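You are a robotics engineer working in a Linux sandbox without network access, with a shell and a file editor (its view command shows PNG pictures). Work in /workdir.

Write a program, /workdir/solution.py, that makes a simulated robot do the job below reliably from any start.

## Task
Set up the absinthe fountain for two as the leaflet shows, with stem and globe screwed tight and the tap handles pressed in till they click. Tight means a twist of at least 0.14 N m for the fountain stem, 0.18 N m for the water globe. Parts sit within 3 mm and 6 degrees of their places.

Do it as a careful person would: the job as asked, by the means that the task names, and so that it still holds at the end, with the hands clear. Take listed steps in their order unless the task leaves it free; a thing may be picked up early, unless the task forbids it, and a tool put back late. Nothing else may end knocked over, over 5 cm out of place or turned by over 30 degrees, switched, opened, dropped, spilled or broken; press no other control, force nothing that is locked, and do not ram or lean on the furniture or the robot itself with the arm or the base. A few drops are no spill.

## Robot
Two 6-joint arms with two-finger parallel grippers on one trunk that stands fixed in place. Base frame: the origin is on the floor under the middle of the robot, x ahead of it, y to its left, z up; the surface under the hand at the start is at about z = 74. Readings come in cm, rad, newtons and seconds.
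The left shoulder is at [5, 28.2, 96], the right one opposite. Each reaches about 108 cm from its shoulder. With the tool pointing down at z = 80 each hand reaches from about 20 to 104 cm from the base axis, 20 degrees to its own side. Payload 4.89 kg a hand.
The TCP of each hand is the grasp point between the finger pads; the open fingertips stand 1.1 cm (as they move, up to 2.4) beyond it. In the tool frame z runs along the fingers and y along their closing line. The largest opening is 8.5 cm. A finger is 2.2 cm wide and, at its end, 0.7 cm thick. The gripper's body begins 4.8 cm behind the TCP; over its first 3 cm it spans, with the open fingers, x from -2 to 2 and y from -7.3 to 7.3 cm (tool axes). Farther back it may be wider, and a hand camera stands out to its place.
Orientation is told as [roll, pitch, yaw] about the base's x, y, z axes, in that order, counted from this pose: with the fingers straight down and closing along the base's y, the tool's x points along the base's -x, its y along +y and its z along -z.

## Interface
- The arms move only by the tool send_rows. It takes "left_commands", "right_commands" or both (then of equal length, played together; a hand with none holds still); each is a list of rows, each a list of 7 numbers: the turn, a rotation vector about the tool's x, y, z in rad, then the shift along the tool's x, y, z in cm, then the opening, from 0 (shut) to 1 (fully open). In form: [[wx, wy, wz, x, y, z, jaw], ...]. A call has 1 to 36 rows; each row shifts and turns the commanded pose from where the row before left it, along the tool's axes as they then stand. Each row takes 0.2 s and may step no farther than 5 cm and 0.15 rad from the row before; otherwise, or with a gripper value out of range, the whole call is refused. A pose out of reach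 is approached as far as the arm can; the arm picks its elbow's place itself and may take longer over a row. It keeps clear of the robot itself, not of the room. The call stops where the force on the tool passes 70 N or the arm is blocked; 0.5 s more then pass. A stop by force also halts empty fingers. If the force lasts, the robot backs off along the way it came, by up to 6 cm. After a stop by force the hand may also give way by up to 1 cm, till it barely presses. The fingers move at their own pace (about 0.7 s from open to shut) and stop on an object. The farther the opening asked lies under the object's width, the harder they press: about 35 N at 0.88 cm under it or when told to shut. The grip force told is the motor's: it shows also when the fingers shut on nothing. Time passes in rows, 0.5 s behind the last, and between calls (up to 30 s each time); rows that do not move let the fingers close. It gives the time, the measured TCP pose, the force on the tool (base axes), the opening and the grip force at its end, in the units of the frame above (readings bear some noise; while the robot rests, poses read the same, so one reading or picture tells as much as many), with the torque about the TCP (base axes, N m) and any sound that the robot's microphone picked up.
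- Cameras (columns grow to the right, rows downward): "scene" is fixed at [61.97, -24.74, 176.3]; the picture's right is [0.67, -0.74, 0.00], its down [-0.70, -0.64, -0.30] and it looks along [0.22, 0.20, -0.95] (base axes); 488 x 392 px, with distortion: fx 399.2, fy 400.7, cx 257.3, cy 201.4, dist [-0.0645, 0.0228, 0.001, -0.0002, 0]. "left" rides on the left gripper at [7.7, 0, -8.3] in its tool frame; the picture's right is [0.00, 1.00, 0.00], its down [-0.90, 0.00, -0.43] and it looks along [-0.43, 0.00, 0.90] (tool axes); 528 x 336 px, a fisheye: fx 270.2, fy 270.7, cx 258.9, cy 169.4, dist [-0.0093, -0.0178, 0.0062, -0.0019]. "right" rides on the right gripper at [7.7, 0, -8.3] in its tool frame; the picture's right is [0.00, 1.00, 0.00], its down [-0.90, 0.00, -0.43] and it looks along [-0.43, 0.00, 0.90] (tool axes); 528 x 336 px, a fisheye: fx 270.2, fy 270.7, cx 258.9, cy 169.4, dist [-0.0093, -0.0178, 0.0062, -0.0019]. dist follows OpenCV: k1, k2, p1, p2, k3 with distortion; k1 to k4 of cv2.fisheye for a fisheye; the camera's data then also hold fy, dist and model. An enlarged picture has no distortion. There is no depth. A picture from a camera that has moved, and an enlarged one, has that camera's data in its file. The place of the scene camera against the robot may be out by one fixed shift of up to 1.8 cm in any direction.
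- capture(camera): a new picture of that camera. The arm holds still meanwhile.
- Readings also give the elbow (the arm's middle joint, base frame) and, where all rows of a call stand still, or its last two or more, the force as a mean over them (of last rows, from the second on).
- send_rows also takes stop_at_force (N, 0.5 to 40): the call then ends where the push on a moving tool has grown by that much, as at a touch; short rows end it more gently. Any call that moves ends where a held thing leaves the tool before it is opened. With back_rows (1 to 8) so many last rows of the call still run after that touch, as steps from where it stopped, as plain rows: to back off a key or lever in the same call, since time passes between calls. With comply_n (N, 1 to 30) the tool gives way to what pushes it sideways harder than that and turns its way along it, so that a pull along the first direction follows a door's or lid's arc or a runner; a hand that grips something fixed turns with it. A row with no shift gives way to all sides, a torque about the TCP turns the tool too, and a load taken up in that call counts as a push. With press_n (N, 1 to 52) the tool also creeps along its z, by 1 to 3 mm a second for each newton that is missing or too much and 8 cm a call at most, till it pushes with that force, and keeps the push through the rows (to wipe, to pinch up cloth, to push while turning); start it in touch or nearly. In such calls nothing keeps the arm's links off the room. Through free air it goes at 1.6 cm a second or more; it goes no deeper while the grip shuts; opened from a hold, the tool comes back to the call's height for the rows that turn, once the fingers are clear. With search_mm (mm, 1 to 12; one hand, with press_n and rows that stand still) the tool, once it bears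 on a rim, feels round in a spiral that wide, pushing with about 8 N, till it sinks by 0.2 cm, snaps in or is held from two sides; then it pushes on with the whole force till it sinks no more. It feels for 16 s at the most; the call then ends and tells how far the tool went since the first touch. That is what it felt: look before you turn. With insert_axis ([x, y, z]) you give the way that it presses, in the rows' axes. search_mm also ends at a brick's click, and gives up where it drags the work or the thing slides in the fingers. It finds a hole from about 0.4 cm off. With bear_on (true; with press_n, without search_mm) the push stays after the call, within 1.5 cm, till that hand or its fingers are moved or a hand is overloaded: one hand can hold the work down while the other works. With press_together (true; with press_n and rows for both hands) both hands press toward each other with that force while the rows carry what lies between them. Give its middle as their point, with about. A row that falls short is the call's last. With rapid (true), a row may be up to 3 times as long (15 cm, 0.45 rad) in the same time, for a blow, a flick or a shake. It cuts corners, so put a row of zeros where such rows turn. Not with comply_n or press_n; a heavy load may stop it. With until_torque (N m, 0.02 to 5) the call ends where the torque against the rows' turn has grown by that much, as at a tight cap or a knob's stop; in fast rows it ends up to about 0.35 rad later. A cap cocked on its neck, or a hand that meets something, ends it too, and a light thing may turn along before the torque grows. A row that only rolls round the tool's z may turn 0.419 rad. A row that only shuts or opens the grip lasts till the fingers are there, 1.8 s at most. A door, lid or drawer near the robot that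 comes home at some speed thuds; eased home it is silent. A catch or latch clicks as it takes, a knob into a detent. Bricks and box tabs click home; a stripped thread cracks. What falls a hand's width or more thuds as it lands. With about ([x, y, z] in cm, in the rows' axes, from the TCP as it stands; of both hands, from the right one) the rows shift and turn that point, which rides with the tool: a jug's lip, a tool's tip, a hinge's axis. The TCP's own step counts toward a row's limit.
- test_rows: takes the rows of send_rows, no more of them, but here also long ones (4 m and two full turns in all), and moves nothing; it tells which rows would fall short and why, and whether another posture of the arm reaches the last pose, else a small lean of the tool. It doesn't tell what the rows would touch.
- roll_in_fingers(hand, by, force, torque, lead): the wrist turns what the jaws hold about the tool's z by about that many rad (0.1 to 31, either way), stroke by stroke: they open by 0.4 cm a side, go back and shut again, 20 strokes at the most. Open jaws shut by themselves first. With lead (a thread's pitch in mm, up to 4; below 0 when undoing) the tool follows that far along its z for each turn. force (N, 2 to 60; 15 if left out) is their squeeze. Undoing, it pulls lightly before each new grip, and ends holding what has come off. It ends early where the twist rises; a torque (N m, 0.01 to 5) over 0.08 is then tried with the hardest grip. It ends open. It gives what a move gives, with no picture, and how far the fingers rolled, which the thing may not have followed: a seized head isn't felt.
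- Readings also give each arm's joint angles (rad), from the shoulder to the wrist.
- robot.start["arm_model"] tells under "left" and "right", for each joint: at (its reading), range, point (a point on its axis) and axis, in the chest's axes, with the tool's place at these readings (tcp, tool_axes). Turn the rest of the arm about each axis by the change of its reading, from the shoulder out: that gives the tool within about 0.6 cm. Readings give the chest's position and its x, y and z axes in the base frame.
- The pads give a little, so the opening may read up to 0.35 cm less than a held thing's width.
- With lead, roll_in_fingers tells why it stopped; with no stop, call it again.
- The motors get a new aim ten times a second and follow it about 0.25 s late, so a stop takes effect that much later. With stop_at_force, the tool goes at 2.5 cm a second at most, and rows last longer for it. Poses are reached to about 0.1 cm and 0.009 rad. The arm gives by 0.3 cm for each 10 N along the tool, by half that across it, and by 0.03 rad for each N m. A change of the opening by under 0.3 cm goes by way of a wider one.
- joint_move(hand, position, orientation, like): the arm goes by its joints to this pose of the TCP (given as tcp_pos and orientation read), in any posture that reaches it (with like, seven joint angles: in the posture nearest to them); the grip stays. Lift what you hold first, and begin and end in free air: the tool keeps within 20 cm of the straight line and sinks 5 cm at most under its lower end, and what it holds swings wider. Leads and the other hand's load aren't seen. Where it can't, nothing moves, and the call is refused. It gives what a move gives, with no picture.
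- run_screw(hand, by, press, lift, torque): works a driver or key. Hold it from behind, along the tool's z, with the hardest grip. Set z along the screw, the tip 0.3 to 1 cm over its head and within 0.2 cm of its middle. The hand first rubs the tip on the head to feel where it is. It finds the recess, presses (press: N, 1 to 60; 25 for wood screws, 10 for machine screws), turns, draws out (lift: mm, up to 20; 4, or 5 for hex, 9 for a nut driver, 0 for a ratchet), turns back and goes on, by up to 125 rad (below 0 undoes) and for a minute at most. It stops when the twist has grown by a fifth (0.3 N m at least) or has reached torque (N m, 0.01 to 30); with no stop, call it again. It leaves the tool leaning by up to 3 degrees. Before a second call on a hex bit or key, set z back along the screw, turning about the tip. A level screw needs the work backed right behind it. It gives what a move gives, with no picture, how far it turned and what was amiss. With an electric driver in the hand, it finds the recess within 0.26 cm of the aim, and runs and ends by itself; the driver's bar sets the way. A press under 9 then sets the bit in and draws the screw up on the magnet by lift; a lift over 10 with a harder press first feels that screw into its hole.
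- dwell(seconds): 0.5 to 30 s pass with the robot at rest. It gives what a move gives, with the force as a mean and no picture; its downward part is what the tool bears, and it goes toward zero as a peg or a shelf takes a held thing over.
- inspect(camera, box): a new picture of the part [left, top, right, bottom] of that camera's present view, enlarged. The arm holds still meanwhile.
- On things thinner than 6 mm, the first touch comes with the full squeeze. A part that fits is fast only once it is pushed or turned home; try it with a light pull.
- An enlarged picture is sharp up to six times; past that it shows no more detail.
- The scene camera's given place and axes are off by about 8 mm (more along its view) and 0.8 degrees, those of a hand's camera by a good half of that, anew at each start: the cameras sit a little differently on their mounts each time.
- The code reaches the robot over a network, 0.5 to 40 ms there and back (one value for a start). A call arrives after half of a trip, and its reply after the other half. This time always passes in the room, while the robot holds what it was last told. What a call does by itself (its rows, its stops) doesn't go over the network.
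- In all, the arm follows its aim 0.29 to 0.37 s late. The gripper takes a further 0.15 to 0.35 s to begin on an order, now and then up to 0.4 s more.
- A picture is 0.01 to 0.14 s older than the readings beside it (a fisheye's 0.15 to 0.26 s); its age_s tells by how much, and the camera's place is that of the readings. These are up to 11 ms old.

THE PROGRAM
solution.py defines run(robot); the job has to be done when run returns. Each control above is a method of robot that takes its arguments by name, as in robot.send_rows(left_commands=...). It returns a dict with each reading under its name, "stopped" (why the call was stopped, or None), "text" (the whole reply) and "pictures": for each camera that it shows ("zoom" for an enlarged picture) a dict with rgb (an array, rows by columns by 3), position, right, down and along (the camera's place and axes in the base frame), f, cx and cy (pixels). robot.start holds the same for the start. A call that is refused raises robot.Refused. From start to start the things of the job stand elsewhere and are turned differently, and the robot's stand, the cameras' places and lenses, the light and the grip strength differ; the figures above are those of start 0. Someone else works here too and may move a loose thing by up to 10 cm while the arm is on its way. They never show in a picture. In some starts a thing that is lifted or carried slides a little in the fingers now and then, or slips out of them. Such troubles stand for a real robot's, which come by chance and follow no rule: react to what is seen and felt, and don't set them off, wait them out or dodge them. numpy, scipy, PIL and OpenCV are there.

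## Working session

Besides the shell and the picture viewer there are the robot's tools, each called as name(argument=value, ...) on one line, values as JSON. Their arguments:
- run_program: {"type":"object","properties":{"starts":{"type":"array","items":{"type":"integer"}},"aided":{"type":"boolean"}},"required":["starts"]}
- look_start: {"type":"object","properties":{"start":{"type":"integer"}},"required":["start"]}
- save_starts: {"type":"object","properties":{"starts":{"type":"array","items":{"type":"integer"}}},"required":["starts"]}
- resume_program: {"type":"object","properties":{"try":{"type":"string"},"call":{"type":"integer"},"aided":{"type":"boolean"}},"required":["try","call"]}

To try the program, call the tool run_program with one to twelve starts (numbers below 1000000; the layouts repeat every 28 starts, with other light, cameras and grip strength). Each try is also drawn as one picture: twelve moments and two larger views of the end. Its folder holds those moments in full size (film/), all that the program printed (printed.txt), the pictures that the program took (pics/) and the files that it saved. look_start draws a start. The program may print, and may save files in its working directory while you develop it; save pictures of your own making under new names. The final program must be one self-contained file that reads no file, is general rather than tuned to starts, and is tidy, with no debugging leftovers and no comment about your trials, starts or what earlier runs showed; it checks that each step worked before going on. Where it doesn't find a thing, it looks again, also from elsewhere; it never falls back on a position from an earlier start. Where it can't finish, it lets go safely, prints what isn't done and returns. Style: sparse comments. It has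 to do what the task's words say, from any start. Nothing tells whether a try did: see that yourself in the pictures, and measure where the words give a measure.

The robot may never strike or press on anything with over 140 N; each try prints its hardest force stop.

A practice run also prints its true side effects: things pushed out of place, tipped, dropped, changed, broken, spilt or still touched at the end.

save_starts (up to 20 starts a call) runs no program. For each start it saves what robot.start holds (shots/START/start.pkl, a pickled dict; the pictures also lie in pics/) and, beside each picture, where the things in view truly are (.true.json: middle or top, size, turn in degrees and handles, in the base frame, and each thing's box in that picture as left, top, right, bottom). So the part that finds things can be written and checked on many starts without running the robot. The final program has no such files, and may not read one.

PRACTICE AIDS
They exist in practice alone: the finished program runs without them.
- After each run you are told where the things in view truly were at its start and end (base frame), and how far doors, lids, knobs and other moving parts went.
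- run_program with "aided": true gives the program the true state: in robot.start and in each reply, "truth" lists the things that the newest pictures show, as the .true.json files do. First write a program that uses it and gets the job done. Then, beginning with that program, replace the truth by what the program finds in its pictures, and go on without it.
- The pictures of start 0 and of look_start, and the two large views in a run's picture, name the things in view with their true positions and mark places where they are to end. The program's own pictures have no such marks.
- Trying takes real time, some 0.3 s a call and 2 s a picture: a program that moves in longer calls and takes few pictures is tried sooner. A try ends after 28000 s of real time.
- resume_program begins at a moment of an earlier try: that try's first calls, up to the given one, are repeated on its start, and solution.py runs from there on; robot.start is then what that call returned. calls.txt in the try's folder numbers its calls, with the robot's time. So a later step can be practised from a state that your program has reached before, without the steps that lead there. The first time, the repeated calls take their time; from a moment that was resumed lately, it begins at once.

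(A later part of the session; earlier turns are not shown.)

```bash
cd /workdir; cat src/f_robot.py src/i_plan.py
```

```text
# ---------------------------------------------------------------- moving and looking

def eased(length, top, gain):
    """Fractions of a way, with steps that grow and shrink by gain and stay under top."""
    n = 1
    while True:
        steps = np.minimum(np.minimum(np.arange(1, n + 1), np.arange(n, 0, -1)) * gain, top)
        if steps.sum() >= length:
            return np.cumsum(steps) / steps.sum()
        n += 1


class Rig:
    """latched: whether the last sound of a catch was that of taking, not of coming loose."""

    def __init__(self, robot, world):
        self.robot, self.world, self.arms, self.latched = robot, world, world.arms, False
        self.read(robot.start)

    def listen(self, reply):
        for sound in re.findall(r"\b(snap|click|pop)", " ".join(re.findall("heard.*", reply.get("text") or ""))):
            self.latched = sound != "pop"
        return reply

    def read(self, reply):
        self.listen(reply)
        for hand, arm in self.arms.items():
            arm.T, arm.width = tool_pose(reply, hand), reply[hand + "_gripper_width"]
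            arm.force = vec(*reply.get(hand + "_mean force", reply[hand + "_ft_force"]))
            arm.torque = vec(*reply[hand + "_ft_torque"])
            if arm.load is not None:
                arm.load.T = arm.T @ arm.grip
            if arm.aim is None or norm((arm.aim - arm.T)[:3, 3]) > 1.5 or angle_between(arm.aim, arm.T) > 0.08:
                arm.aim = arm.T

    def check_loads(self):
        for arm in self.arms.values():
            if arm.load is not None and arm.width < arm.opening + 0.13:
                thing, arm.load = arm.load, None
                raise Lost(thing, "slipped out of the fingers")

    def follow(self, ways, still=2, **options):
        """Sends the hands through their lists of poses; returns why it stopped early, if it did."""
        rows, count = {}, max(map(len, ways.values())) + still
        for hand, poses in ways.items():
            arm = self.arms[hand]
            steps = [inv(a) @ b for a, b in zip([arm.aim, *poses], poses)]
            steps += [np.eye(4)] * (count - len(steps))
            jaw = min(1.0, arm.opening / FULL_OPENING)
            rows[hand] = [[*rotvec(D[:3, :3]).tolist(), *D[:3, 3].tolist(), jaw] for D in steps]
        for first in range(0, count, 36):
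            reply = self.robot.send_rows(**{h + "_commands": r[first:first + 36] for h, r in rows.items()}, **options)
            for hand, poses in ways.items():
                if reply["stopped"]:
                    self.arms[hand].aim = None
                elif poses:
                    self.arms[hand].aim = poses[min(first + 35, len(poses) - 1)]
            self.read(reply)
            self.check_loads()
            if reply["stopped"]:
                break
        return reply["stopped"]

    def line(self, hand, goal, speed=2.0, still=2, **options):
        A = self.arms[hand].aim
        d, w = goal[:3, 3] - A[:3, 3], rotvec(A[:3, :3].T @ goal[:3, :3])
        poses = [pose(A[:3, 3] + s * d, A[:3, :3] @ rot(s * w)) for s in eased(max(norm(d), 32 * norm(w)), speed, 0.7)]
        return self.follow({hand: poses}, still, **options)

    def shift(self, hand, d, speed=2.0, **options):
        return self.line(hand, shifted(self.arms[hand].aim, d), speed, **options)

    def travel(self, hand, goal):
        if not self.reach(hand, goal, self.world):
            raise Trouble(f"there is no free way for the {hand} arm")

    def reach(self, hand, goal, world):
        """Takes the hand to a pose, if there is a free way in that world."""
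        arm = self.arms[hand]
        path = world.route(hand, arm.T, goal, arm.gape(), arm.carried())
        if path is None:
            return False
        path[0] = joints_for(hand, arm.aim)[0]
        poses = []
        for a, b in zip(path, path[1:]):
            T = arm_at(hand, np.linspace(a, b, 17))[0]
            turn = Rotation.from_matrix(T[1:, :3, :3] @ T[:-1, :3, :3].transpose(0, 2, 1)).magnitude()
            length = 16 * max(np.linalg.norm(np.diff(T[:, :3, 3], axis=0), axis=1).max(), 32 * turn.max())
            poses += list(arm_at(hand, a + np.outer(eased(length, 4.4, 1.5 if arm.load is None else 1.0), b - a))[0])
        stopped = self.follow({hand: poses}, still=3)
        if stopped:
            raise Trouble(f"the {hand} arm was stopped on its way: {stopped}")
        arm.aim = pose(arm.T[:3, 3], arm.aim[:3, :3])
        return True

    def settle(self, hand, point, goal, within=0.06, tries=4):
        """Shifts the hand till a point of the tool frame is at the goal, sideways."""
        arm = self.arms[hand]
        for _ in range(tries):
            miss = goal - apply(arm.T, point)
            if norm(miss[:2]) < within and abs(miss[2]) < 2.5 * within:
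                break
            self.follow({hand: [shifted(arm.aim, 0.85 * miss)]})

    def jaws(self, hand, opening):
        self.arms[hand].opening = opening
        self.follow({hand: []}, still=1)

    def view(self, camera, picture):
        view = View(picture, camera)
        if camera != "scene":
            arm = self.arms[camera]
            view.tool, view.T, view.opening = arm.T, arm.T @ arm.mount, arm.width
        view.others = [part for arm in self.arms.values() if arm.hand != camera for part in arm.parts()]
        return view

    def capture(self, camera):
        return self.view(camera, self.listen(self.robot.capture(camera=camera))["pictures"][camera])

    def zoom(self, hand, points):
        """A picture of the points from where the hand is, enlarged as far as they allow."""
        lens = self.view(hand, self.robot.start["pictures"][hand])
        uv = np.clip(lens.project(points), 0, lens.size)
        half = max(0.56 * np.ptp(uv, axis=0).max() + 8, 37)
        if half > 150:
            return self.capture(hand)
        centre = np.clip((uv.min(0) + uv.max(0)) / 2, half, lens.size - half)
        box = np.r_[centre - half, centre + half].round().astype(int).tolist()
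        return self.view(hand, self.listen(self.robot.inspect(camera=hand, box=box))["pictures"]["zoom"])


# ---------------------------------------------------------------- choosing grips

class Hold:
    """Where the pads take a thing: the contact's place and width, and how far past it the pads end.
    down: the pitch along which that is measured; flush: the pads are first lowered onto the table."""

    def __init__(self, z, width, reach, x=0.0, azimuths=(0,), pitches=(0, 12, *range(22, 87, 8)), squeeze=1.0,
                 play=1.0, liked=35, merit=0.0, down=0, flush=False):
        self.point, self.width, self.flush = vec(x, 0, z), width, flush
        self.shut, self.open = max(width - squeeze, 0), min(width + 2 * play, FULL_OPENING)
        tip = fingertip(width)
        pad = np.mgrid[-1.1:1.1:23j, 0:0:1j, tip - 3.75:tip:76j].reshape(3, -1).T
        self.grips = []
        for azimuth, pitch, roll in itertools.product(azimuths, pitches, (0, math.pi)):
            R = tool_axes(rad(azimuth), rad(pitch), roll)
            depth = pad @ R.T @ tool_axes(rad(azimuth), rad(down))[:, 2]
            contact = pad[np.abs(depth.max() - depth - reach) < 0.05].mean(0)
            self.grips.append((self, pose(self.point - R @ contact, R), merit - 0.02 * abs(pitch - liked)))


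HOLDS = {
    "stem": [Hold(13.2, 2.3, 1.6, play=1.3)],
    "bar": [Hold(1.25, 3.6, 1.0, azimuths=range(-36, 37, 18), play=0.8)],
    "handle": [Hold(3.1, 0.6, 0.85, play=0.9, liked=25, merit=0.5), Hold(3.1, 2.54, 0.85, azimuths=(90,), play=0.7)],
    "globe": [Hold(12.6, 5.8, 1.0, pitches=range(14, 105, 8), play=1.35)],
    "basket": [Hold(3.5, 5.8, 0.75, squeeze=0.6, liked=20)],
    "lid": [Hold(3.15, 1.8, 0.95, squeeze=0.7, play=0.8, liked=25)],
    "glass": [Hold(10.2, 5.7, 1.3, squeeze=0.6, play=1.4, liked=50)],
    "spoon": [Hold(0.1, 0.95, 0.8, x=2.4, azimuths=(0, 180), play=0.7, merit=0.3),
              Hold(0.1, 3.4, 0.8, x=-6.3, play=0.6)],
    "sugar": [Hold(0.95, 1.6, 0.7, squeeze=0.4, play=0.7)],
}
# Further holds for a part that lies on its side, or flat on the table.
FALLEN_HOLDS = {
    "stem": [Hold(12.4, 2.3, 0.9, pitches=range(50, 121, 10), down=90, play=1.3)],
    "bar": [Hold(1.1, 3.6, 1.0, azimuths=(-90, 90), pitches=range(50, 111, 10), down=90, play=0.8)],
    "handle": [Hold(3.0, 2.54, 0.35, azimuths=(90,), pitches=range(60, 115, 9), down=106, play=0.7),
               Hold(3.1, 0.6, 0.85, pitches=range(32, 100, 9), down=68, play=0.9)],
    "globe": [Hold(0.85, 3.2, 0.9, pitches=range(94, 150, 9), down=180, liked=110, merit=-3)],
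    "lid": [Hold(3.2, 1.8, 0.3, pitches=(84, 90, 96), down=90, play=0.8)],
    "glass": [Hold(1.4, 1.4, 0.9, pitches=range(74, 107, 8), down=90, merit=-3)],
    "spoon": [Hold(0.25, 0.95, 0.1, x=2.4, azimuths=(0, 180), play=0.7, flush=True),
              Hold(0.25, 3.4, 0.1, x=-5.6, play=0.6, flush=True)],
}
# Heights over a part's place: where it starts to enter, and where it is let go.
ENTRY = {"stem": HUB_STUD, "bar": STEM_STUD, "handle": PIN, "globe": STEM_STUD - BAR_Z, "basket": BASKET_DEPTH,
         "lid": LID_PLUG}
RELEASE = {"basket": 0.45, "spoon": 0.08, "sugar": 0.08}
LIFT, HOVER = 2.5, 1.5
# The twist that counts as tight, and that aimed at: more on the stem, or it would turn on with the globe.
TWIST = {"stem": (0.14, 0.33), "globe": (0.18, 0.255)}
TURN = math.pi / 12


def grips_on(thing):
    fallen = thing.lies() or (thing.kind == "spoon" and thing.T[2, 3] < RAISED - 0.5)
    holds = HOLDS[thing.kind] + (FALLEN_HOLDS.get(thing.kind, []) if fallen else [])
    return [grip for hold in holds for grip in hold.grips]


def lift_of(thing):
    """A long thing that lies sags between the pads, and is lifted higher."""
    return 7.0 if thing.lies() and thing.kind in TWIST else LIFT


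def alike(T, shape):
    """The poses in which the shape looks as it does at T."""
    count = shape.turns or 24
    return np.array([T @ pose(R=rot_z(2 * math.pi * k / count)) for k in range(count)])


def aligned(T, reference, shape):
    """Of the poses that look like T, the one nearest the reference."""
    a = yaw_of(inv(T) @ reference)
    return T @ pose(R=rot_z(a - wrap(a, 2 * math.pi / shape.turns) if shape.turns else a))


def room_along(world, hand, poses, ways, opening, near, skip=()):
    """The slack at five points of straight ways that start at the poses; negative where the arm cannot follow."""
    T = np.repeat(poses[:, None], 5, 1)
    T[..., :3, 3] += np.reshape(ways, (-1, 1, 3)) * vec(0, 0.15, 0.35, 0.6, 1)[:, None]
    q = joints_for(hand, T).reshape(len(poses), 5, 6)
    free = (joint_room(q).min(1) > 0.02 + 0.15 * world.margin) & (np.abs(np.diff(q, axis=1)).max((1, 2)) < 0.5)
    room = np.full((len(poses), 5), -99.0)
    for k in np.array_split(np.flatnonzero(free), 1 + free.sum() // 60) if free.any() else ():
        room[k] = world.slack(hand, q[k].reshape(-1, 6), opening, skip, near=near).reshape(-1, 5)
    return room


def ways_out(world, hand, tools, opening, near):
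    """For tool poses at a thing: the best way to draw the open fingers off it, and the slack on that way."""
    back, each = -tools[:, :3, 2], np.arange(len(tools))
    ways = 7 * unit([back, back + UP, back * [1, 1, 0] + 0.25 * UP])
    rooms = np.array([room_along(world, hand, tools, way, opening, near) for way in ways])
    best = (rooms[..., 1:].min(-1) + vec(0.1, 0, 0)[:, None]).argmax(0)
    return ways[best, each], rooms[best, each].min(-1)


class Stances:
    """For each hand, grip and like pose of a thing: how good the arm's stance is, and its way out."""

    def __init__(self, world, thing, T, rise, grips=None):
        self.grips = grips or grips_on(thing)
        self.merits = np.array([[merit] for _, _, merit in self.grips])
        self.poses, self.rise = alike(T, thing.shape), rise
        self.tools = np.array([self.poses @ G for _, G, _ in self.grips])
        self.score = np.full((2, *self.tools.shape[:2]), -np.inf)
        self.way_out = np.zeros((*self.score.shape, 3))
        actual, thing.T = thing.T, T
        near, holds = world.touching(thing), dict.fromkeys(hold for hold, _, _ in self.grips)
        for (h, hand), hold in itertools.product(enumerate(HANDS), holds):
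            q = joints_for(hand, self.tools).reshape(*self.tools.shape[:2], 6)
            usable = joint_room(q) > 0.04 + 0.2 * world.margin
            g, k = np.nonzero(usable & np.array([[grip[0] is hold] for grip in self.grips]))
            held = room_along(world, hand, self.tools[g, k], rise * UP, hold.width, near, [thing]).min(1)
            g, k, held = (a[held > world.margin] for a in (g, k, held))
            self.way_out[h, g, k], room = ways_out(world, hand, self.tools[g, k], hold.open, near)
            room = np.minimum(held, room)
            ease = np.minimum(room, 2) + 2 * np.minimum(joint_room(q[g, k]), 0.55)
            self.score[h, g, k] = np.where(room > world.margin, ease, -np.inf)
        thing.T = actual

    def any(self):
        return np.isfinite(self.score).any()

    def arcs(self):
        """For a round thing: over how many turns, clockwise from each, the grip stays good."""
        good = np.isfinite(self.score)
        return np.cumprod([np.roll(good, n, -1) for n in range(1, 10)], 0).sum(0) * good

    def worth(self, twisting):
        worth, arcs = self.score + self.merits, self.arcs()
        return np.where((arcs >= 3) & (self.merits > -2), worth + 0.45 * arcs, -np.inf) if twisting else worth

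    def rule_out(self, h, g, k):
        """Drops a stance and those close to it."""
        self.score[h, np.einsum("gkij,ij->gk", self.tools[..., :3, :3], self.tools[g, k, :3, :3]) > 2.8] = -np.inf


class Plan:
    """One grip (the thing's pose in the tool frame) from the thing's pose at the start to a goal."""

    def __init__(self, thing, start, end, h, g, j, k):
        self.thing, self.hand, self.hold, self.grip = thing, HANDS[h], start.grips[g][0], inv(start.grips[g][1])
        self.start, self.goal, self.way_in, self.final = start.poses[j], end.poses[k], start.way_out[h, g, j], False


def best_plan(world, thing, start, end, whim, twisting=False):
    """The best grip that suits both ends and has free ways. whim: how much chance may add to a grip's worth."""
    luck = whim * np.random.default_rng(round(100 * whim)).normal(size=(*start.score.shape[:2], 1))
    for _ in range(8):
        total = end.worth(twisting) + luck + (0 if end is start else start.score.max(-1, keepdims=True))
        if not np.isfinite(total.max()):
            break
        h, g, k = np.unravel_index(total.argmax(), total.shape)
        j = k if end is start else start.score[h, g].argmax()
        plan = Plan(thing, start, end, h, g, j, k)
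        hand, grasp, load = plan.hand, start.tools[g, j], apply(plan.grip, thing.shape.skin)
        lifted, arrival = shifted(grasp, start.rise * UP), shifted(end.tools[g, k], end.rise * UP)
        if world.route(hand, world.arms[hand].T, shifted(grasp, plan.way_in), plan.hold.open) is None:
            start.rule_out(h, g, j)
        elif end is not start and world.route(hand, lifted, arrival, plan.hold.width, load, [thing]) is None:
            end.rule_out(h, g, k)
        else:
            return plan
    return None


def free_spots(world, thing, count):
    """Places on the table with room round them, between the arms and near the thing."""
    cells = table_cells(world, 3) + TABLE_Z * UP
    others = [t for t in world.standing() if t is not thing]
    gap = world.distance(cells + UP, np.full(len(cells), 15.0), others, floor=False)
    gap = np.minimum(gap, world.from_rim(cells)) - np.ptp(thing.shape.box[:, 0]) / 2
    merit = np.minimum(gap, 6) - 0.08 * np.linalg.norm(cells[:, :2] - (62, 0), axis=1)
    merit = np.where(gap > 1.5, merit - 0.03 * np.linalg.norm(cells - thing.middle(), axis=1), -np.inf)
    for _ in range(count):
        if np.isfinite(merit.max()):
            spot = cells[merit.argmax()]
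            merit[np.linalg.norm(cells - spot, axis=1) < 13] = -np.inf
            yield spot


def plan_aside(world, thing, start, onward, whim, later):
    """A grip that stands the thing on a free spot, from which one of the onward grips can take it later."""
    for spot in free_spots(world, thing, 4) if start.any() else ():
        for first in range(0, 24 // len(start.poses), 2):
            T = pose(spot, rot_z(first * TURN))
            if np.isfinite(Stances(later, thing, T, LIFT).score + onward).any():
                plan = best_plan(world, thing, start, Stances(world, thing, T, LIFT), whim)
                if plan is not None:
                    return plan
    return None


def plan_nearer(world, thing, start, whim):
    """A grip that lays a lying thing down as it is, but on a free spot and with its top toward a hand."""
    for spot, lean, hand in itertools.product(free_spots(world, thing, 4), (math.pi, 2.2, -2.2, 1.4, -1.4), HANDS):
        way = spot - arm_foot(hand)
        turn = math.atan2(way[1], way[0]) + lean - math.atan2(thing.T[1, 2], thing.T[0, 2])
        T = shifted(turned(thing.T, turn * UP, thing.middle()), (spot - thing.middle()) * [1, 1, 0])
        if np.isfinite(start.score[HANDS.index(hand)]).any():
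            plan = best_plan(world, thing, start, Stances(world, thing, T, LIFT), whim)
            if plan is not None:
                return plan
    return None


def plan_move(world, thing, goal, whim=0.0):
    """A grip that takes the thing to its goal, or else to a spot from which another grip does."""
    twisting = thing.kind in TWIST
    start = Stances(world, thing, thing.T, lift_of(thing))
    end = Stances(world, thing, shifted(goal, RELEASE.get(thing.kind, 0) * UP), ENTRY.get(thing.kind, 0) + HOVER)
    plan = best_plan(world, thing, start, end, whim, twisting)
    if plan is not None:
        plan.final = True
    elif start.any() and np.isfinite(end.worth(twisting)).any():
        plan = plan_aside(world, thing, start, end.worth(twisting).max(-1, keepdims=True), whim, world)
        if plan is None and thing.lies():
            plan = plan_nearer(world, thing, start, whim)
    return plan


def plan_again(world, thing, whim):
    """A grip on a part that sits on its place."""
    stances = Stances(world, thing, thing.T, 0.0)
    return best_plan(world, thing, stances, stances, whim, thing.kind in TWIST)


def best_turn(world, arm, goal, rise):
    """Of the poses that look like the goal, the one to which the hand best brings its load as it sits."""
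    stances = Stances(world, arm.load, goal, rise, [(arm.plan.hold, inv(arm.grip), 0.0)])
    worth = (stances.score + 0.2 * stances.arcs())[HANDS.index(arm.hand), 0]
    if not np.isfinite(worth).any():
        raise Trouble(f"the {arm.load.kind} cannot be put down as it sits in the fingers")
    return stances.poses[np.argmax(worth - [0.5 * angle_between(T, arm.T) for T in stances.tools[0]])]


def free_arc(world, arm, axis):
    """How far the hand can turn its load clockwise about an upright axis, with the fingers shut or open."""
    poses = np.array([turned(arm.T, -k * TURN * UP, axis) for k in range(10)])
    near, hold = world.touching(arm.load), arm.plan.hold
    free = np.r_[True, np.abs(np.diff(joints_for(arm.hand, poses), axis=0)).max(1) < 0.7]
    for opening in (hold.width, hold.open):
        free &= room_along(world, arm.hand, poses, -0.6 * UP, opening, near).min(1) > world.margin / 2
    return TURN * np.cumprod(free[1:]).sum()
```

```bash
cd /workdir; cat src/j_hands.py
```

```text
# ---------------------------------------------------------------- taking, placing and fastening

IN_FINGERS = vec(0.4, 0.06, 0.4, 0.025, 0.12, 0.025)
IN_PLACE = vec(0.3, 0.3, 0.06, 0.004, 0.004, 0.02)
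GIVE = 0.02
LEAD = 0.125 / (2 * math.pi)
# How far over its place a part may stop and yet have entered.
ENTERED = {"stem": 0.88, "bar": 0.35, "handle": 1.1, "globe": 0.8, "basket": 1.2, "lid": 0.3}
PECKS = [0 * UP] + [r * heading(a + 2 * r) for r in (0.1, 0.2, 0.3) for a in np.arange(5) * 0.8 * math.pi]


def take(rig, plan):
    world, hand, thing = rig.world, plan.hand, plan.thing
    arm = rig.arms[hand]
    arm.opening, arm.plan = plan.hold.open, plan
    planned = plan.start @ inv(plan.grip)
    rig.travel(hand, shifted(planned, plan.way_in))
    if measure(world, [rig.zoom(hand, thing.skin())], thing, freedom_of(thing)) < FAINT:
        raise Lost(thing, "is no longer where it was seen")
    plan.start = aligned(thing.T, plan.start, thing.shape)
    grasp = plan.start @ inv(plan.grip)
    if norm(grasp[:3, 3] - planned[:3, 3]) > 1:
        raise Trouble(f"the {thing.kind} has been shifted")
    if rig.line(hand, shifted(grasp, 0.05 * plan.way_in), 0.5, stop_at_force=4):
        rig.line(hand, shifted(grasp, plan.way_in))
        raise Trouble(f"the fingers met something on their way to the {thing.kind}")
    rig.settle(hand, apply(plan.grip, plan.hold.point), apply(plan.start, plan.hold.point), 0.09)
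    if plan.hold.flush:
        lower(rig, hand, 0.6, 1.5)
    close_on(rig, plan)


def close_on(rig, plan):
    arm, thing, hold = rig.arms[plan.hand], plan.thing, plan.hold
    rig.jaws(plan.hand, hold.shut)
    if not max(hold.shut + 0.14, hold.width - 0.45) < arm.width < hold.width + 0.35:
        let_go(rig, plan)
        raise Trouble(f"the {thing.kind} was not between the fingers as planned")
    grip = inv(arm.T) @ aligned(thing.T, arm.T @ plan.grip, thing.shape)
    arm.load, arm.grip = thing, shifted(grip, vec(0, -apply(grip, hold.point)[1], 0))
    arm.swing = 0.4 if lift_of(thing) > LIFT else 0.0


def release(rig, plan):
    arm = rig.arms[plan.hand]
    arm.load = None
    if arm.opening != plan.hold.open:
        rig.jaws(plan.hand, plan.hold.open)
        arm.aim = arm.T


def let_go(rig, plan):
    world, hand = rig.world, plan.hand
    arm = rig.arms[hand]
    release(rig, plan)
    way = ways_out(world, hand, arm.T[None], arm.opening, world.touching(plan.thing))[0][0]
    if rig.shift(hand, way, 0.5, stop_at_force=2.5):
        rig.jaws(hand, min(arm.opening + 1, FULL_OPENING))
        rig.shift(hand, way + 2 * UP, 0.5, stop_at_force=5)


def lift(rig, plan):
    if rig.shift(plan.hand, lift_of(plan.thing) * UP, 0.4, stop_at_force=12):
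        raise Trouble(f"the {plan.thing.kind} does not come away")


def watch(rig, hand, target, skip):
    """Takes a hand to where its camera sees a point from the side of the other hand's camera."""
    eye = (rig.arms[other(hand)].T @ MOUNT)[None, :3, 3]
    return any(vantage(rig, rig.world.but(arms_apart=apart), hand, target, (24, 32, 42, 54, 68), 0.35, eye, skip)
               for apart in (7, 3))


def close_ups(rig, thing, support):
    near = [] if support is None else support.skin()
    near = [p for p in near if norm(p - thing.middle()) < thing.shape.radius + 7]
    return [rig.zoom(hand, np.vstack([thing.skin(), *near])) for hand in HANDS]


def measure_support(world, views, support):
    before = support.T
    share = measure(world, views, support, IN_PLACE, widest=0.2)
    if support.kind == "base":
        carry_along(world, before)
    if share < FAINT:
        raise Lost(support, "is no longer at its place")


def measure_load(rig, hand, support):
    """Finds how the held thing sits in the fingers, and where the thing under it stands."""
    arm = rig.arms[hand]
    thing, views = arm.load, close_ups(rig, arm.load, support)
    frame = arm.T @ pose(arm.pinch())
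    step = 0.4 / max(norm(thing.middle() - frame[:3, 3]), 1)
    share = measure(rig.world, views, thing, IN_FINGERS, frame, swings=np.arange(step, 0.25 + arm.swing, step))
    if share > FAINT:
        arm.grip, arm.swing = inv(arm.T) @ thing.T, 0.0
    elif support is not None:
        raise Trouble(f"the {thing.kind} does not show as it should in the fingers")
    if support is not None:
        measure_support(rig.world, views, support)


def carry(rig, hand, goal, height, support=None):
    """Takes the load to a height over a goal and looks at it there; again, if it has pivoted on the way."""
    arm = rig.arms[hand]
    for _ in range(3):
        grip = arm.grip
        rig.travel(hand, shifted(goal @ inv(grip), height * UP))
        watch(rig, other(hand), goal[:3, 3] + height * UP, [support])
        measure_load(rig, hand, support)
        if angle_between(grip, arm.grip) < 0.14:
            break
        go_home(rig, [other(hand)])
        goal = best_turn(rig.world.but(margin=0.15), arm, goal, height)


def hold_over(rig, hand, goal, height):
    arm = rig.arms[hand]
    thing = arm.load
    T = shifted(aligned(goal, thing.T, thing.shape), height * UP)
    if rig.line(hand, shifted(T @ inv(arm.grip), arm.aim[:3, 3] - arm.T[:3, 3]), 0.5, stop_at_force=5):
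        raise Trouble(f"the {thing.kind} met something over its place")
    point = 0 * UP if thing.kind in ENTRY else thing.shape.middle
    rig.settle(hand, apply(arm.grip, point), apply(T, point), 0.05)


def offset(thing, goal):
    return thing.middle() - apply(goal, thing.shape.middle)


def lower(rig, hand, depth, force):
    count, aim = max(1, math.ceil(depth / 0.09)), rig.arms[hand].aim
    way = [shifted(aim, -UP * depth * k / count) for k in range(1, count + 1)]
    return rig.follow({hand: way}, stop_at_force=force)


def give(arm, push=None):
    """The shift that relieves the hand of sideways force and, if asked, leaves it pushing down with that force."""
    excess, z = arm.force * [1, 1, 0] if push is None else arm.force - push * UP, arm.T[:3, 2]
    return GIVE * (0.6 * excess + (excess @ z) * z)


def bed(rig, hand, goal):
    """Lowers the held part till it bears on something or hangs where it is let go; returns its height over goal."""
    arm = rig.arms[hand]
    thing, left = arm.load, np.inf
    floor = RELEASE.get(thing.kind, -0.3)
    for _ in range(6):
        stopped = lower(rig, hand, offset(thing, goal)[2] - floor, 3)
        before, left = left, offset(thing, goal)[2]
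        if not stopped or before - left < 0.08 or left < max(floor, 0) + 0.12:
            break
        rig.follow({hand: [shifted(arm.aim, give(arm) + 0.05 * UP)]})
    return left


def insert(rig, hand, place):
    """Feels round for the stud or the hole."""
    kind, entry = place.kind, ENTRY[place.kind]
    for n, peck in enumerate(PECKS):
        if n % 5 == 1:
            measure_load(rig, hand, place.on.thing)
        hold_over(rig, hand, shifted(place.goal(), peck), entry + 0.35)
        left = bed(rig, hand, place.goal())
        if left < ENTERED[kind]:
            return
        rig.shift(hand, (entry + 0.45 - min(left, entry + 0.2)) * UP, 0.3)
    raise Trouble(f"the {kind} does not go down onto its place")


def lay(rig, hand, place):
    """Lowers the part, and does so again with an allowance where the hand strays on its way down."""
    thing, allowance = rig.arms[hand].load, 0 * UP
    for n in range(4):
        hold_over(rig, hand, shifted(place.goal(), allowance), 0.35)
        if bed(rig, hand, place.goal()) > 0.35:
            raise Trouble(f"the {thing.kind} does not go down onto its place")
        stray = offset(thing, place.goal()) * [1, 1, 0]
        if norm(stray) < 0.08 + 0.03 * n:
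            break
        allowance = allowance - 0.6 * stray


def put(rig, plan, place):
    hand, thing, entry = plan.hand, plan.thing, ENTRY.get(place.kind, 0)
    goal = aligned(place.goal(), plan.goal, thing.shape)
    carry(rig, hand, goal, entry + HOVER + RELEASE.get(thing.kind, 0), place.on.thing)
    hold_over(rig, hand, place.goal(), entry + 0.6)
    measure_load(rig, hand, place.on.thing)
    (insert if entry else lay)(rig, hand, place)


def set_down(rig, plan, goal):
    hand, thing = plan.hand, plan.thing
    if norm(offset(thing, goal)[:2]) > 0.5 or angle_between(aligned(goal, thing.T, thing.shape), thing.T) > 0.1:
        go_home(rig, [other(hand)])
        carry(rig, hand, goal, LIFT)
        hold_over(rig, hand, goal, 1.4)
    lower(rig, hand, offset(thing, goal)[2] + 0.4, 2.5)
    let_go(rig, plan)


def put_aside(rig, plan):
    """Stands the held thing on a free spot or puts it back; failing both, lowers it where it is."""
    arm, thing = rig.arms[plan.hand], plan.thing
    goals = [pose(spot, rot_z(yaw_of(plan.start))) for spot in free_spots(rig.world, thing, 3)]
    goals.insert(len(goals) if thing.kind in TWIST or tilt_of(plan.start) > 0.3 else 0, plan.start)
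    go_home(rig, [other(plan.hand)])
    for goal in goals:
        try:
            return set_down(rig, plan, goal if goal is plan.start else best_turn(rig.world, arm, goal, LIFT))
        except Trouble:
            if arm.load is None:
                raise
    lower(rig, plan.hand, thing.skin()[:, 2].min() - TABLE_Z + 0.5, 2.5)
    let_go(rig, plan)


def tighten(rig, plan, axis, arc, twists):
    """Turns on by small steps, bearing down so that the base stays, and notes the twists that it meets."""
    arm, first = rig.arms[plan.hand], len(twists)
    for _ in range(round(arc / 0.035)):
        rig.follow({plan.hand: [turned(shifted(arm.aim, give(arm, 9)), -0.035 * UP, axis)]}, still=0)
        twists.append(arm.torque[2] + np.cross(arm.T[:3, 3] - axis, arm.force)[2] / 100)
        if is_tight(plan.thing, twists) or (len(twists) > first + 3 and max(twists[-4:]) < 0.07):
            break


def is_tight(thing, twists):
    least, wanted = TWIST[thing.kind]
    return max(twists) > wanted or sum(twist > 1.25 * least for twist in twists) > 12


def screw(rig, plan, goal, least_arc):
    """Turns the part clockwise, stroke by stroke, following its thread down. Returns whether it got tight:
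    with less room than least_arc it is only started on its thread."""
    hand, thing = plan.hand, plan.thing
    arm = rig.arms[hand]
    first, pinch, sink = arm.T, arm.pinch(), max(offset(thing, goal)[2], 0)
    arc, skew, twists = free_arc(rig.world, arm, apply(first, pinch)), 0 * UP, [0.0]
    for _ in range(math.ceil(50 / arc) if arc else 0):
        start, seated = shifted(arm.aim, give(arm)), twists[-1] > 0.12
        axis, drop = apply(start, pinch), min(LEAD * arc, sink) * UP
        if not seated:
            way = [shifted(turned(start, -s * arc * UP, axis), s * (skew - drop)) for s in eased(arc, 0.085, 0.02)]
            seated = rig.follow({hand: way}, until_torque=0.11)
        if seated:
            tighten(rig, plan, apply(arm.T, pinch), arc - yaw_of(first @ inv(arm.T)), twists)
        else:
            skew = skew + give(arm)
        if is_tight(thing, twists) or arc < least_arc:
            return is_tight(thing, twists)
        release(rig, plan)
        turn = yaw_of(first @ inv(arm.T))
        first, sink = shifted(first, -min(LEAD * turn, sink) * UP), max(sink - LEAD * turn, 0)
        axis = apply(first, pinch)
        rig.follow({hand: [turned(first, (s - 1) * turn * UP, axis) for s in eased(turn, 0.14, 0.05)]})
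        rig.settle(hand, pinch, axis, 0.12, 2)
        close_on(rig, plan)
    return False


def press(rig, plan):
    """Pushes the handle down till it clicks; a fresh grip frees one that is held askew."""
    arm = rig.arms[plan.hand]
    for n in range(3):
        if n and not rig.latched:
            close_on(rig, plan)
        for push in (6, 8, 10, 10 + 6 * n, 10 + 6 * n):
            if not rig.latched:
                rig.follow({plan.hand: [shifted(arm.aim, give(arm, push))]}, still=3)
        release(rig, plan)
```

```bash
cd /workdir; cat src/k_job.py; cat tools/ex5.py
```

```text
# ---------------------------------------------------------------- the job

FASTENED = ("stem", "handle", "globe")


class Place:
    """Where the leaflet puts a part: its pose in the base's frame, and the place that it rests on."""

    def __init__(self, kind, on, x, y, z, yaw=0.0):
        self.kind, self.on, self.local = kind, on, pose((x, y, z), rot_z(yaw))
        self.thing, self.fast, self.done, self.retries = None, False, False, 0

    def drawn(self):
        return self.thing.T if self.on is None else self.on.drawn() @ inv(self.on.local) @ self.local

    def goal(self):
        drawn, support = self.drawn(), self.on.thing
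        carried = aligned(support.T, self.on.drawn(), support.shape) @ inv(self.on.local) @ self.local
        if self.kind == "handle":
            return carried
        return shifted(drawn, (carried[:3, 3] - drawn[:3, 3]) * (1 if self.kind in ENTRY else vec(0.5, 0.5, 1)))

    def miss(self):
        """How far the part is from its place: the shift of its middle, and the turn."""
        shape, goal = self.thing.shape, self.goal()
        T = aligned(self.thing.T, goal, shape)
        return apply(T, shape.middle) - apply(goal, shape.middle), rotvec(T[:3, :3] @ goal[:3, :3].T)

    def entered(self):
        shift = self.miss()[0]
        return self.kind in (*FASTENED, "bar") and norm(shift[:2]) < 0.6 and shift[2] < ENTERED[self.kind]

    def met(self):
        """Whether the part is well within its tolerance; after some retries, just within will do."""
        (shift, turn), ease = self.miss(), min(self.retries, 3)
        if self.kind in ENTRY:
            near = norm(shift * vec(0.4, 0.4, 0.8)) < 0.2 + 0.03 * ease
        else:
            near = norm(shift * vec(1, 1, 0.6)) < 0.16 + 0.035 * ease
        turned_by = {"bar": 1.7 + ease, "handle": 5.5}.get(self.kind, 4 + 0.5 * ease)
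        return near and abs(turn[2]) < rad(turned_by) and norm(turn[:2]) < rad(4 + 0.5 * ease)


def leaflet_places(base):
    root = Place("base", None, 0, 0, 0)
    root.thing = base
    stem = Place("stem", root, 0, 0, HUB_Z)
    bar = Place("bar", stem, 0, 0, HUB_Z + STEM_Z)
    top = HUB_Z + STEM_Z + BAR_Z
    ends = sorted((1, -1), key=lambda end: -apply(base.T, (end, 0, 0))[0])
    handles = [Place("handle", bar, end * SOCKET_X, 0, top - PIN) for end in ends]
    globe = Place("globe", stem, 0, 0, top)
    basket = Place("basket", globe, 0, 0, top + GLOBE_Z - BASKET_DEPTH)
    lid = Place("lid", basket, 0, 0, basket.local[2, 3] + BASKET_Z - LID_PLUG)
    rim = COASTER_Z + GLASS_Z
    glasses = [Place("glass", root, end * COASTER_X, 0, COASTER_Z) for end in ends]
    spoons = [Place("spoon", on, on.local[0, 3], -SPOON_OFFSET, rim, -math.pi / 2) for on in glasses]
    sugars = [Place("sugar", on, on.local[0, 3], 0, rim + SPOON_Z) for on in spoons]
    return [stem, bar, *handles, globe, basket, lid, *glasses, *spoons, *sugars]


def loose_parts(world, place):
    parts = [t for t in world.all(place.kind) if not t.placed]
    return sorted(parts, key=lambda t: norm(t.middle() - place.drawn()[:3, 3]))


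def first_plan(world, things, goal, whim=0.0, margins=(0.4, 0.05)):
    """A plan for one of the things; with less room to spare where there is no other."""
    plans = (plan_move(world.but(margin=margin), thing, goal, whim) for margin in margins for thing in things)
    return next((plan for plan in plans if plan is not None), None)


def trapped_parts(world, places):
    """The loose parts that the growing fountain will shut in, each with the world as it will then be."""
    ahead, trapped = world.copy(), {}
    for n, place in enumerate(p for p in places if p.thing is None):
        plan = first_plan(ahead, loose_parts(ahead, place), place.drawn(), margins=[0.4]) if n else None
        thing = loose_parts(ahead, place)[0] if plan is None else plan.thing
        if n and plan is None:
            trapped[world.things[ahead.things.index(thing)]] = ahead.copy()
        thing.T, thing.placed = place.drawn(), True
    return trapped


class Job:
    def __init__(self, robot):
        self.world = World()
        self.rig = Rig(robot, self.world)
        self.places, self.trapped, self.reviews = [], None, 0

    def undone(self):
        return [place for place in self.places if not place.done]

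    def free_hands(self):
        """A part that is on its place stays there; any other is put aside."""
        for arm in self.world.arms.values():
            if arm.load is not None:
                (let_go if arm.load.placed else put_aside)(self.rig, arm.plan)
        go_home(self.rig)

    def doubt(self, thing):
        """A part on the fountain is to be looked at again; a loose one is to be searched for."""
        for place in self.places:
            if place.thing is thing and thing.placed:
                place.done = False
            elif place.thing is thing:
                place.thing, place.fast, place.done = None, False, False
        if not thing.placed and thing.kind != "base":
            self.world.things.remove(thing)
            self.world.missing.append((thing.kind, thing.middle()))

    def check(self, place):
        """Measures a part on its place against what it rests on; returns whether it shows there."""
        world, thing, support = self.world, place.thing, place.on.thing
        views = close_ups(self.rig, thing, support)
        measure_support(world, views, support)
        if thing.kind in TWIST:
            thing.T = shifted(place.goal(), np.clip(offset(thing, place.goal())[2], 0, 0.6) * UP)
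        freedom = vec(0.3, 0.3, 0.3, 0.03, 0.03, 0.15) if thing.kind in ENTRY else vec(0.3, 0.3, 0.05, 0.01, 0.01, 0.15)
        share = measure(world, views, thing, freedom, widest=0.25)
        place.done = share > FAINT and place.met() and (place.fast or thing.kind not in FASTENED)
        if place.done and thing.kind in ENTRY:
            thing.T = turned(place.goal(), place.miss()[1] * UP * (thing.shape.turns > 0), place.goal()[:3, 3])
            for above in self.places:
                if above.on is place and above.done:
                    above.thing.T = above.goal()
        return share > FAINT

    def look_again(self, place):
        rig, thing, skip = self.rig, place.thing, [place.thing, place.on.thing]
        first, second = sorted(HANDS, key=lambda hand: norm(arm_foot(hand) - thing.middle()))
        vantage(rig, self.world, first, thing.middle(), (26, 34, 44), 0.6, skip=skip)
        watch(rig, second, thing.middle(), skip)
        if not self.check(place):
            thing.placed = False
            raise Lost(thing, "is no longer at its place")
        go_home(rig)

    def review(self):
        """With the hands clear, sees from afar whether the parts are still right; if not, they get a closer look."""
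        self.free_hands()
        self.reviews += 1
        for place in self.places:
            poses = [thing.T for thing in self.world.things]
            with contextlib.suppress(Lost):
                place.done = False
                self.check(place)
            for thing, T in zip(self.world.things, poses):
                thing.T = T

    def fasten(self, plan, place, least_arc):
        rig, thing = self.rig, plan.thing
        place.thing, thing.placed = thing, True
        if thing.kind in TWIST:
            go_home(rig, [other(plan.hand)])
            place.fast = screw(rig, plan, place.goal(), least_arc)
        elif thing.kind == "handle":
            press(rig, plan)
            place.fast = rig.latched
        let_go(rig, plan)
        if thing.kind not in TWIST:
            thing.T = aligned(place.goal(), thing.T, thing.shape)
            self.check(place)
        bar = next(p for p in self.places if p.kind == "bar")
        if thing.kind == "globe":
            bar.done = False
        elif place.on.kind in ("bar", "glass", "spoon") and not place.on.met():
            place.on.done = False

    def mend(self, place, whim):
        """Grips a part that sits on its place once more, turns it right and fastens it."""
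        rig, thing = self.rig, place.thing
        plan = plan_again(self.world, thing, whim) or plan_again(self.world.but(margin=0.05), thing, whim)
        if plan is None:
            raise Trouble(f"no hand can get at the {thing.kind}")
        rig.latched, place.fast = place.fast, False
        take(rig, plan)
        if thing.shape.turns:
            turn = -place.miss()[1] * UP
            rig.line(plan.hand, turned(rig.arms[plan.hand].aim, turn, thing.middle()), 0.3, until_torque=0.12)
            watch(rig, other(plan.hand), thing.middle(), [place.on.thing])
        self.fasten(plan, place, 0.0)

    def install(self, place, whim):
        rig, things = self.rig, [place.thing] if place.thing else loose_parts(self.world, place)
        plan = first_plan(self.world, things, place.goal(), whim)
        if plan is None:
            raise Lost(things[0], "cannot be taken to its place as it was seen")
        take(rig, plan)
        thing = plan.thing
        place.thing, place.fast, thing.placed, rig.latched = None, False, False, False
        lift(rig, plan)
        if not plan.final:
            return set_down(rig, plan, plan.goal)
        try:
            put(rig, plan, place)
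        except Lost as lost:
            if lost.thing is thing and norm(offset(thing, place.goal())[:2]) < 1:
                place.thing, thing.placed, thing.T = thing, True, aligned(place.goal(), thing.T, thing.shape)
                place.fast = rig.latched
            raise
        self.fasten(plan, place, rad(80))

    def rescue(self, whim):
        """Moves a part out from behind the fountain while a hand still gets there; returns whether it did."""
        for (thing, later), margin in itertools.product(self.trapped.items(), (0.4, 0.05)):
            world = self.world.but(margin=margin)
            plan = plan_aside(world, thing, Stances(world, thing, thing.T, lift_of(thing)), 0, whim, later)
            if plan is not None:
                take(self.rig, plan)
                lift(self.rig, plan)
                set_down(self.rig, plan, plan.goal)
                del self.trapped[thing]
                return True
        return False

    def take_stock(self):
        rig, world = self.rig, self.world
        wide = [rig.capture(hand) for hand in HANDS]
        check_base(rig, wide)
        for thing in list(world.things):
            if thing.kind in RESTS and thing.kind not in FURNITURE and not thing.placed and is_gone(thing, wide):
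                self.doubt(thing)
        while world.missing:
            search(rig, *world.missing[-1])
            world.missing.pop()
            self.trapped = None

    def advance(self, whim):
        """Does what comes next, going by the state that things are in."""
        self.free_hands()
        self.take_stock()
        place = self.undone()[0]
        if place.thing is not None:
            self.look_again(place)
            if not place.done:
                place.retries += 1
                (self.mend if place.entered() else self.install)(place, whim)
        else:
            if self.trapped is None:
                self.trapped = trapped_parts(self.world, self.places)
            self.trapped = {thing: later for thing, later in self.trapped.items() if not thing.placed}
            if not self.rescue(whim):
                self.install(place, whim)
        if not self.undone() and not self.reviews:
            self.review()


def run(robot):
    job, goes, troubles = Job(robot), collections.Counter(), collections.Counter()
    try:
        survey(job.rig)
    except (Trouble, robot.Refused) as trouble:
        print(f"Nothing is done: {trouble}")
        return
    job.places = leaflet_places(job.world.one("base"))
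    while job.undone() and goes[job.undone()[0]] < 12:
        place = job.undone()[0]
        goes[place] += 1
        try:
            job.advance(0.4 * troubles[place])
        except (Trouble, robot.Refused) as trouble:
            print(f"At the {place.kind}: {trouble}")
            troubles[place] += 1
            if isinstance(trouble, Lost):
                job.doubt(trouble.thing)
    try:
        job.free_hands()
    except (Trouble, robot.Refused) as trouble:
        print(f"The hands are not clear: {trouble}")
    left = ", ".join(place.kind for place in job.undone())
    print(f"Not done: {left}" if left else "The fountain is set up.")


import pickle, time, json, traceback, os
def f2(a,n=2): return np.round(np.array(a,float),n).tolist()
TAG=['']; NPIC=[0]; VERB=[1]
KIND={'fountain base':'base','fountain stem':'stem','tap crossbar':'bar','tap handle':'handle','water globe':'globe','ice basket':'basket','fountain lid':'lid','absinthe glass':'glass','slotted spoon':'spoon','sugar cube':'sugar','peg board':'board','drying block':'drying block','spoon rest':'spoon rest','leaflet':'leaflet'}
DBG=open('dbg.txt','w',buffering=1); SPY=[]
def dbg(*a): print(f'[{SPY[0].n} {SPY[0].t:.0f}s]',*a,file=DBG)
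T00=time.time()
class Spy:
    def __init__(s,robot): s.robot=robot; s.start=robot.start; s.truth=robot.start.get('truth',[]); s.n=0; s.t=0; s.Refused=robot.Refused; SPY[:]=[s]
    def __getattr__(s,name):
        f=getattr(s.robot,name)
        def call(**kw):
            r=f(**kw); s.n+=1; s.t=r.get('time',s.t)
            if 'truth' in r and name in('capture','inspect'): s.truth=r['truth']
            if name not in('capture','inspect'):
                hands=[h for h in HANDS if h+'_commands' in kw] or [kw.get('hand','left')]; h=hands[0]
                opts={k:(f2(v) if isinstance(v,list) else v) for k,v in kw.items() if 'commands' not in k}
                extra=[l for l in r['text'].split('\n') if l and not l.startswith(('left','right','time','chest','truth','- ','Truth'))]
                dbg('  .',h[0],len(kw.get(h+'_commands',[])),opts or '',f2(r[h+'_tcp_pos']),'F',f2(r.get(h+'_mean force',r[h+'_ft_force']),1),'T',f2(r[h+'_ft_torque']),'w',r[h+'_gripper_width'],r[h+'_gripper_force'],r['stopped'] or '',' '.join(extra)[:260])
            return r
        return call
_view=Rig.view
def _logview(rig,camera,picture):
    v=_view(rig,camera,picture)
    if picture is not rig.robot.start['pictures'][camera]:
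        pic={k:x for k,x in picture.items()}
        with open('log.pk','ab') as f:
            pickle.dump(dict(tag=TAG[0],cam=camera,pic=pic,tool=v.tool,opening=v.opening,others=v.others,truth=rig.robot.truth,T=v.T,call=rig.robot.n,
                table=rig.world.table,things=[(t.kind,t.T) for t in rig.world.things]),f)
        v.index=NPIC[0]; NPIC[0]+=1
    return v
Rig.view=_logview
def terr(t):
    c=[u for u in SPY[0].truth if KIND.get(u['name'])==t.kind]
    if not c: return ''
    u=min(c,key=lambda u:norm(u['centre']-t.middle()))
    dy=math.degrees(wrap(yaw_of(t.T)-rad(u['yaw']),2*math.pi/t.shape.turns)) if t.shape.turns else 0
    return f"err {f2(t.middle()-u['centre'])} yaw {dy:.0f} tilt {math.degrees(tilt_of(t.T)):.1f}/{u['tilt']}"
_fit=fit
def fit(world,views,thing,freedom,widest,frame=None):
    T=thing.T; m=thing.middle(); s=_fit(world,views,thing,freedom,widest,frame)
    if len(views)<4: dbg('fit',thing.kind,[v.index for v in views],f'share {s:.2f} moved',f2(thing.middle()-m),f'{math.degrees(norm(rotvec((inv(T)@thing.T)[:3,:3]))):.1f}deg',terr(thing))
    return s
def traced(name,owner=None):
    f=globals()[name] if owner is None else getattr(owner,name)
    def g(*a,**k):
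        P=[x for x in a if isinstance(x,Plan)]
        if P and name=='take':
            p=P[0]; G=inv(p.grip); dbg('PLAN',p.thing.kind,p.hand,f'pitch {math.degrees(math.acos(-G[2,2])):.0f}','flip' if G[2,0]>1e-3 else '',f'hold {(HOLDS[p.thing.kind]+FALLEN_HOLDS.get(p.thing.kind,[])).index(p.hold)}',p.final,'at',f2(p.thing.middle(),1),f'wall {time.time()-T00:.0f} cpu {time.process_time():.0f}')
        else: dbg('>',name)
        TAG[0]=name
        r=f(*a,**k)
        if name in('bed','watch','screw','free_arc'): dbg('<',name,r if isinstance(r,bool) else f2(r,3))
        if name=='tighten': dbg('< twists',f2(a[4]))
        if name=='doubt': dbg('< DOUBT',a[1].kind,f2(a[1].middle(),1),terr(a[1]))
        if name=='check': dbg('< CHECK',a[1].kind,'seen',r,'done',a[1].done,'miss',f2(a[1].miss()[0]),f2(np.degrees(a[1].miss()[1]),1))
        if name=='survey':
            for t in a[0].world.things: dbg('   found',t.kind,f2(t.middle(),1),terr(t))
            dbg('   missing',a[0].world.missing)
        return r
    if owner is None: globals()[name]=g
    else: setattr(owner,name,g)
for _n in ('take','put','set_down','screw','press','watch','let_go','survey','bed','tighten','free_arc','put_aside','best_turn','search','check_base','measure_load'): traced(_n)
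for _n in ('check','look_again','mend','review','doubt'): traced(_n,Job)
_advance=Job.advance; BAD=collections.Counter(); LIMIT=[4,2200]
def advance(job,whim):
    place=job.undone()[0]
    if job.rig.robot.t>LIMIT[1]:
        dbg('TIME CAP'); print('time cap; undone',[p.kind for p in job.undone()]); job.places=[p for p in job.places if p.done]; return
    if BAD[place]>=LIMIT[0] or place.retries>=LIMIT[0]:
        gone=[place]
        for p in job.places:
            if p.on in gone and not p.done and not (p.on.thing is not None and p.on.thing.placed): gone.append(p)
        print('dropped',[p.kind for p in gone]); dbg('DROPPED',[p.kind for p in gone])
        for p in gone:
            if p.thing is not None and p.thing.placed: p.done=True
            else: job.places.remove(p)
        job.world.missing.clear()
        return
    try: _advance(job,whim)
    except (Trouble,job.rig.robot.Refused) as e:
        BAD[place]+=1; dbg('TROUBLE',place.kind,e)
        raise
    except Exception as e:
        BAD[place]+=1; dbg('BUG',traceback.format_exc()); raise Trouble(f'BUG {e!r}')
Job.advance=advance
_run=run
def run(robot): _run(Spy(robot))
```

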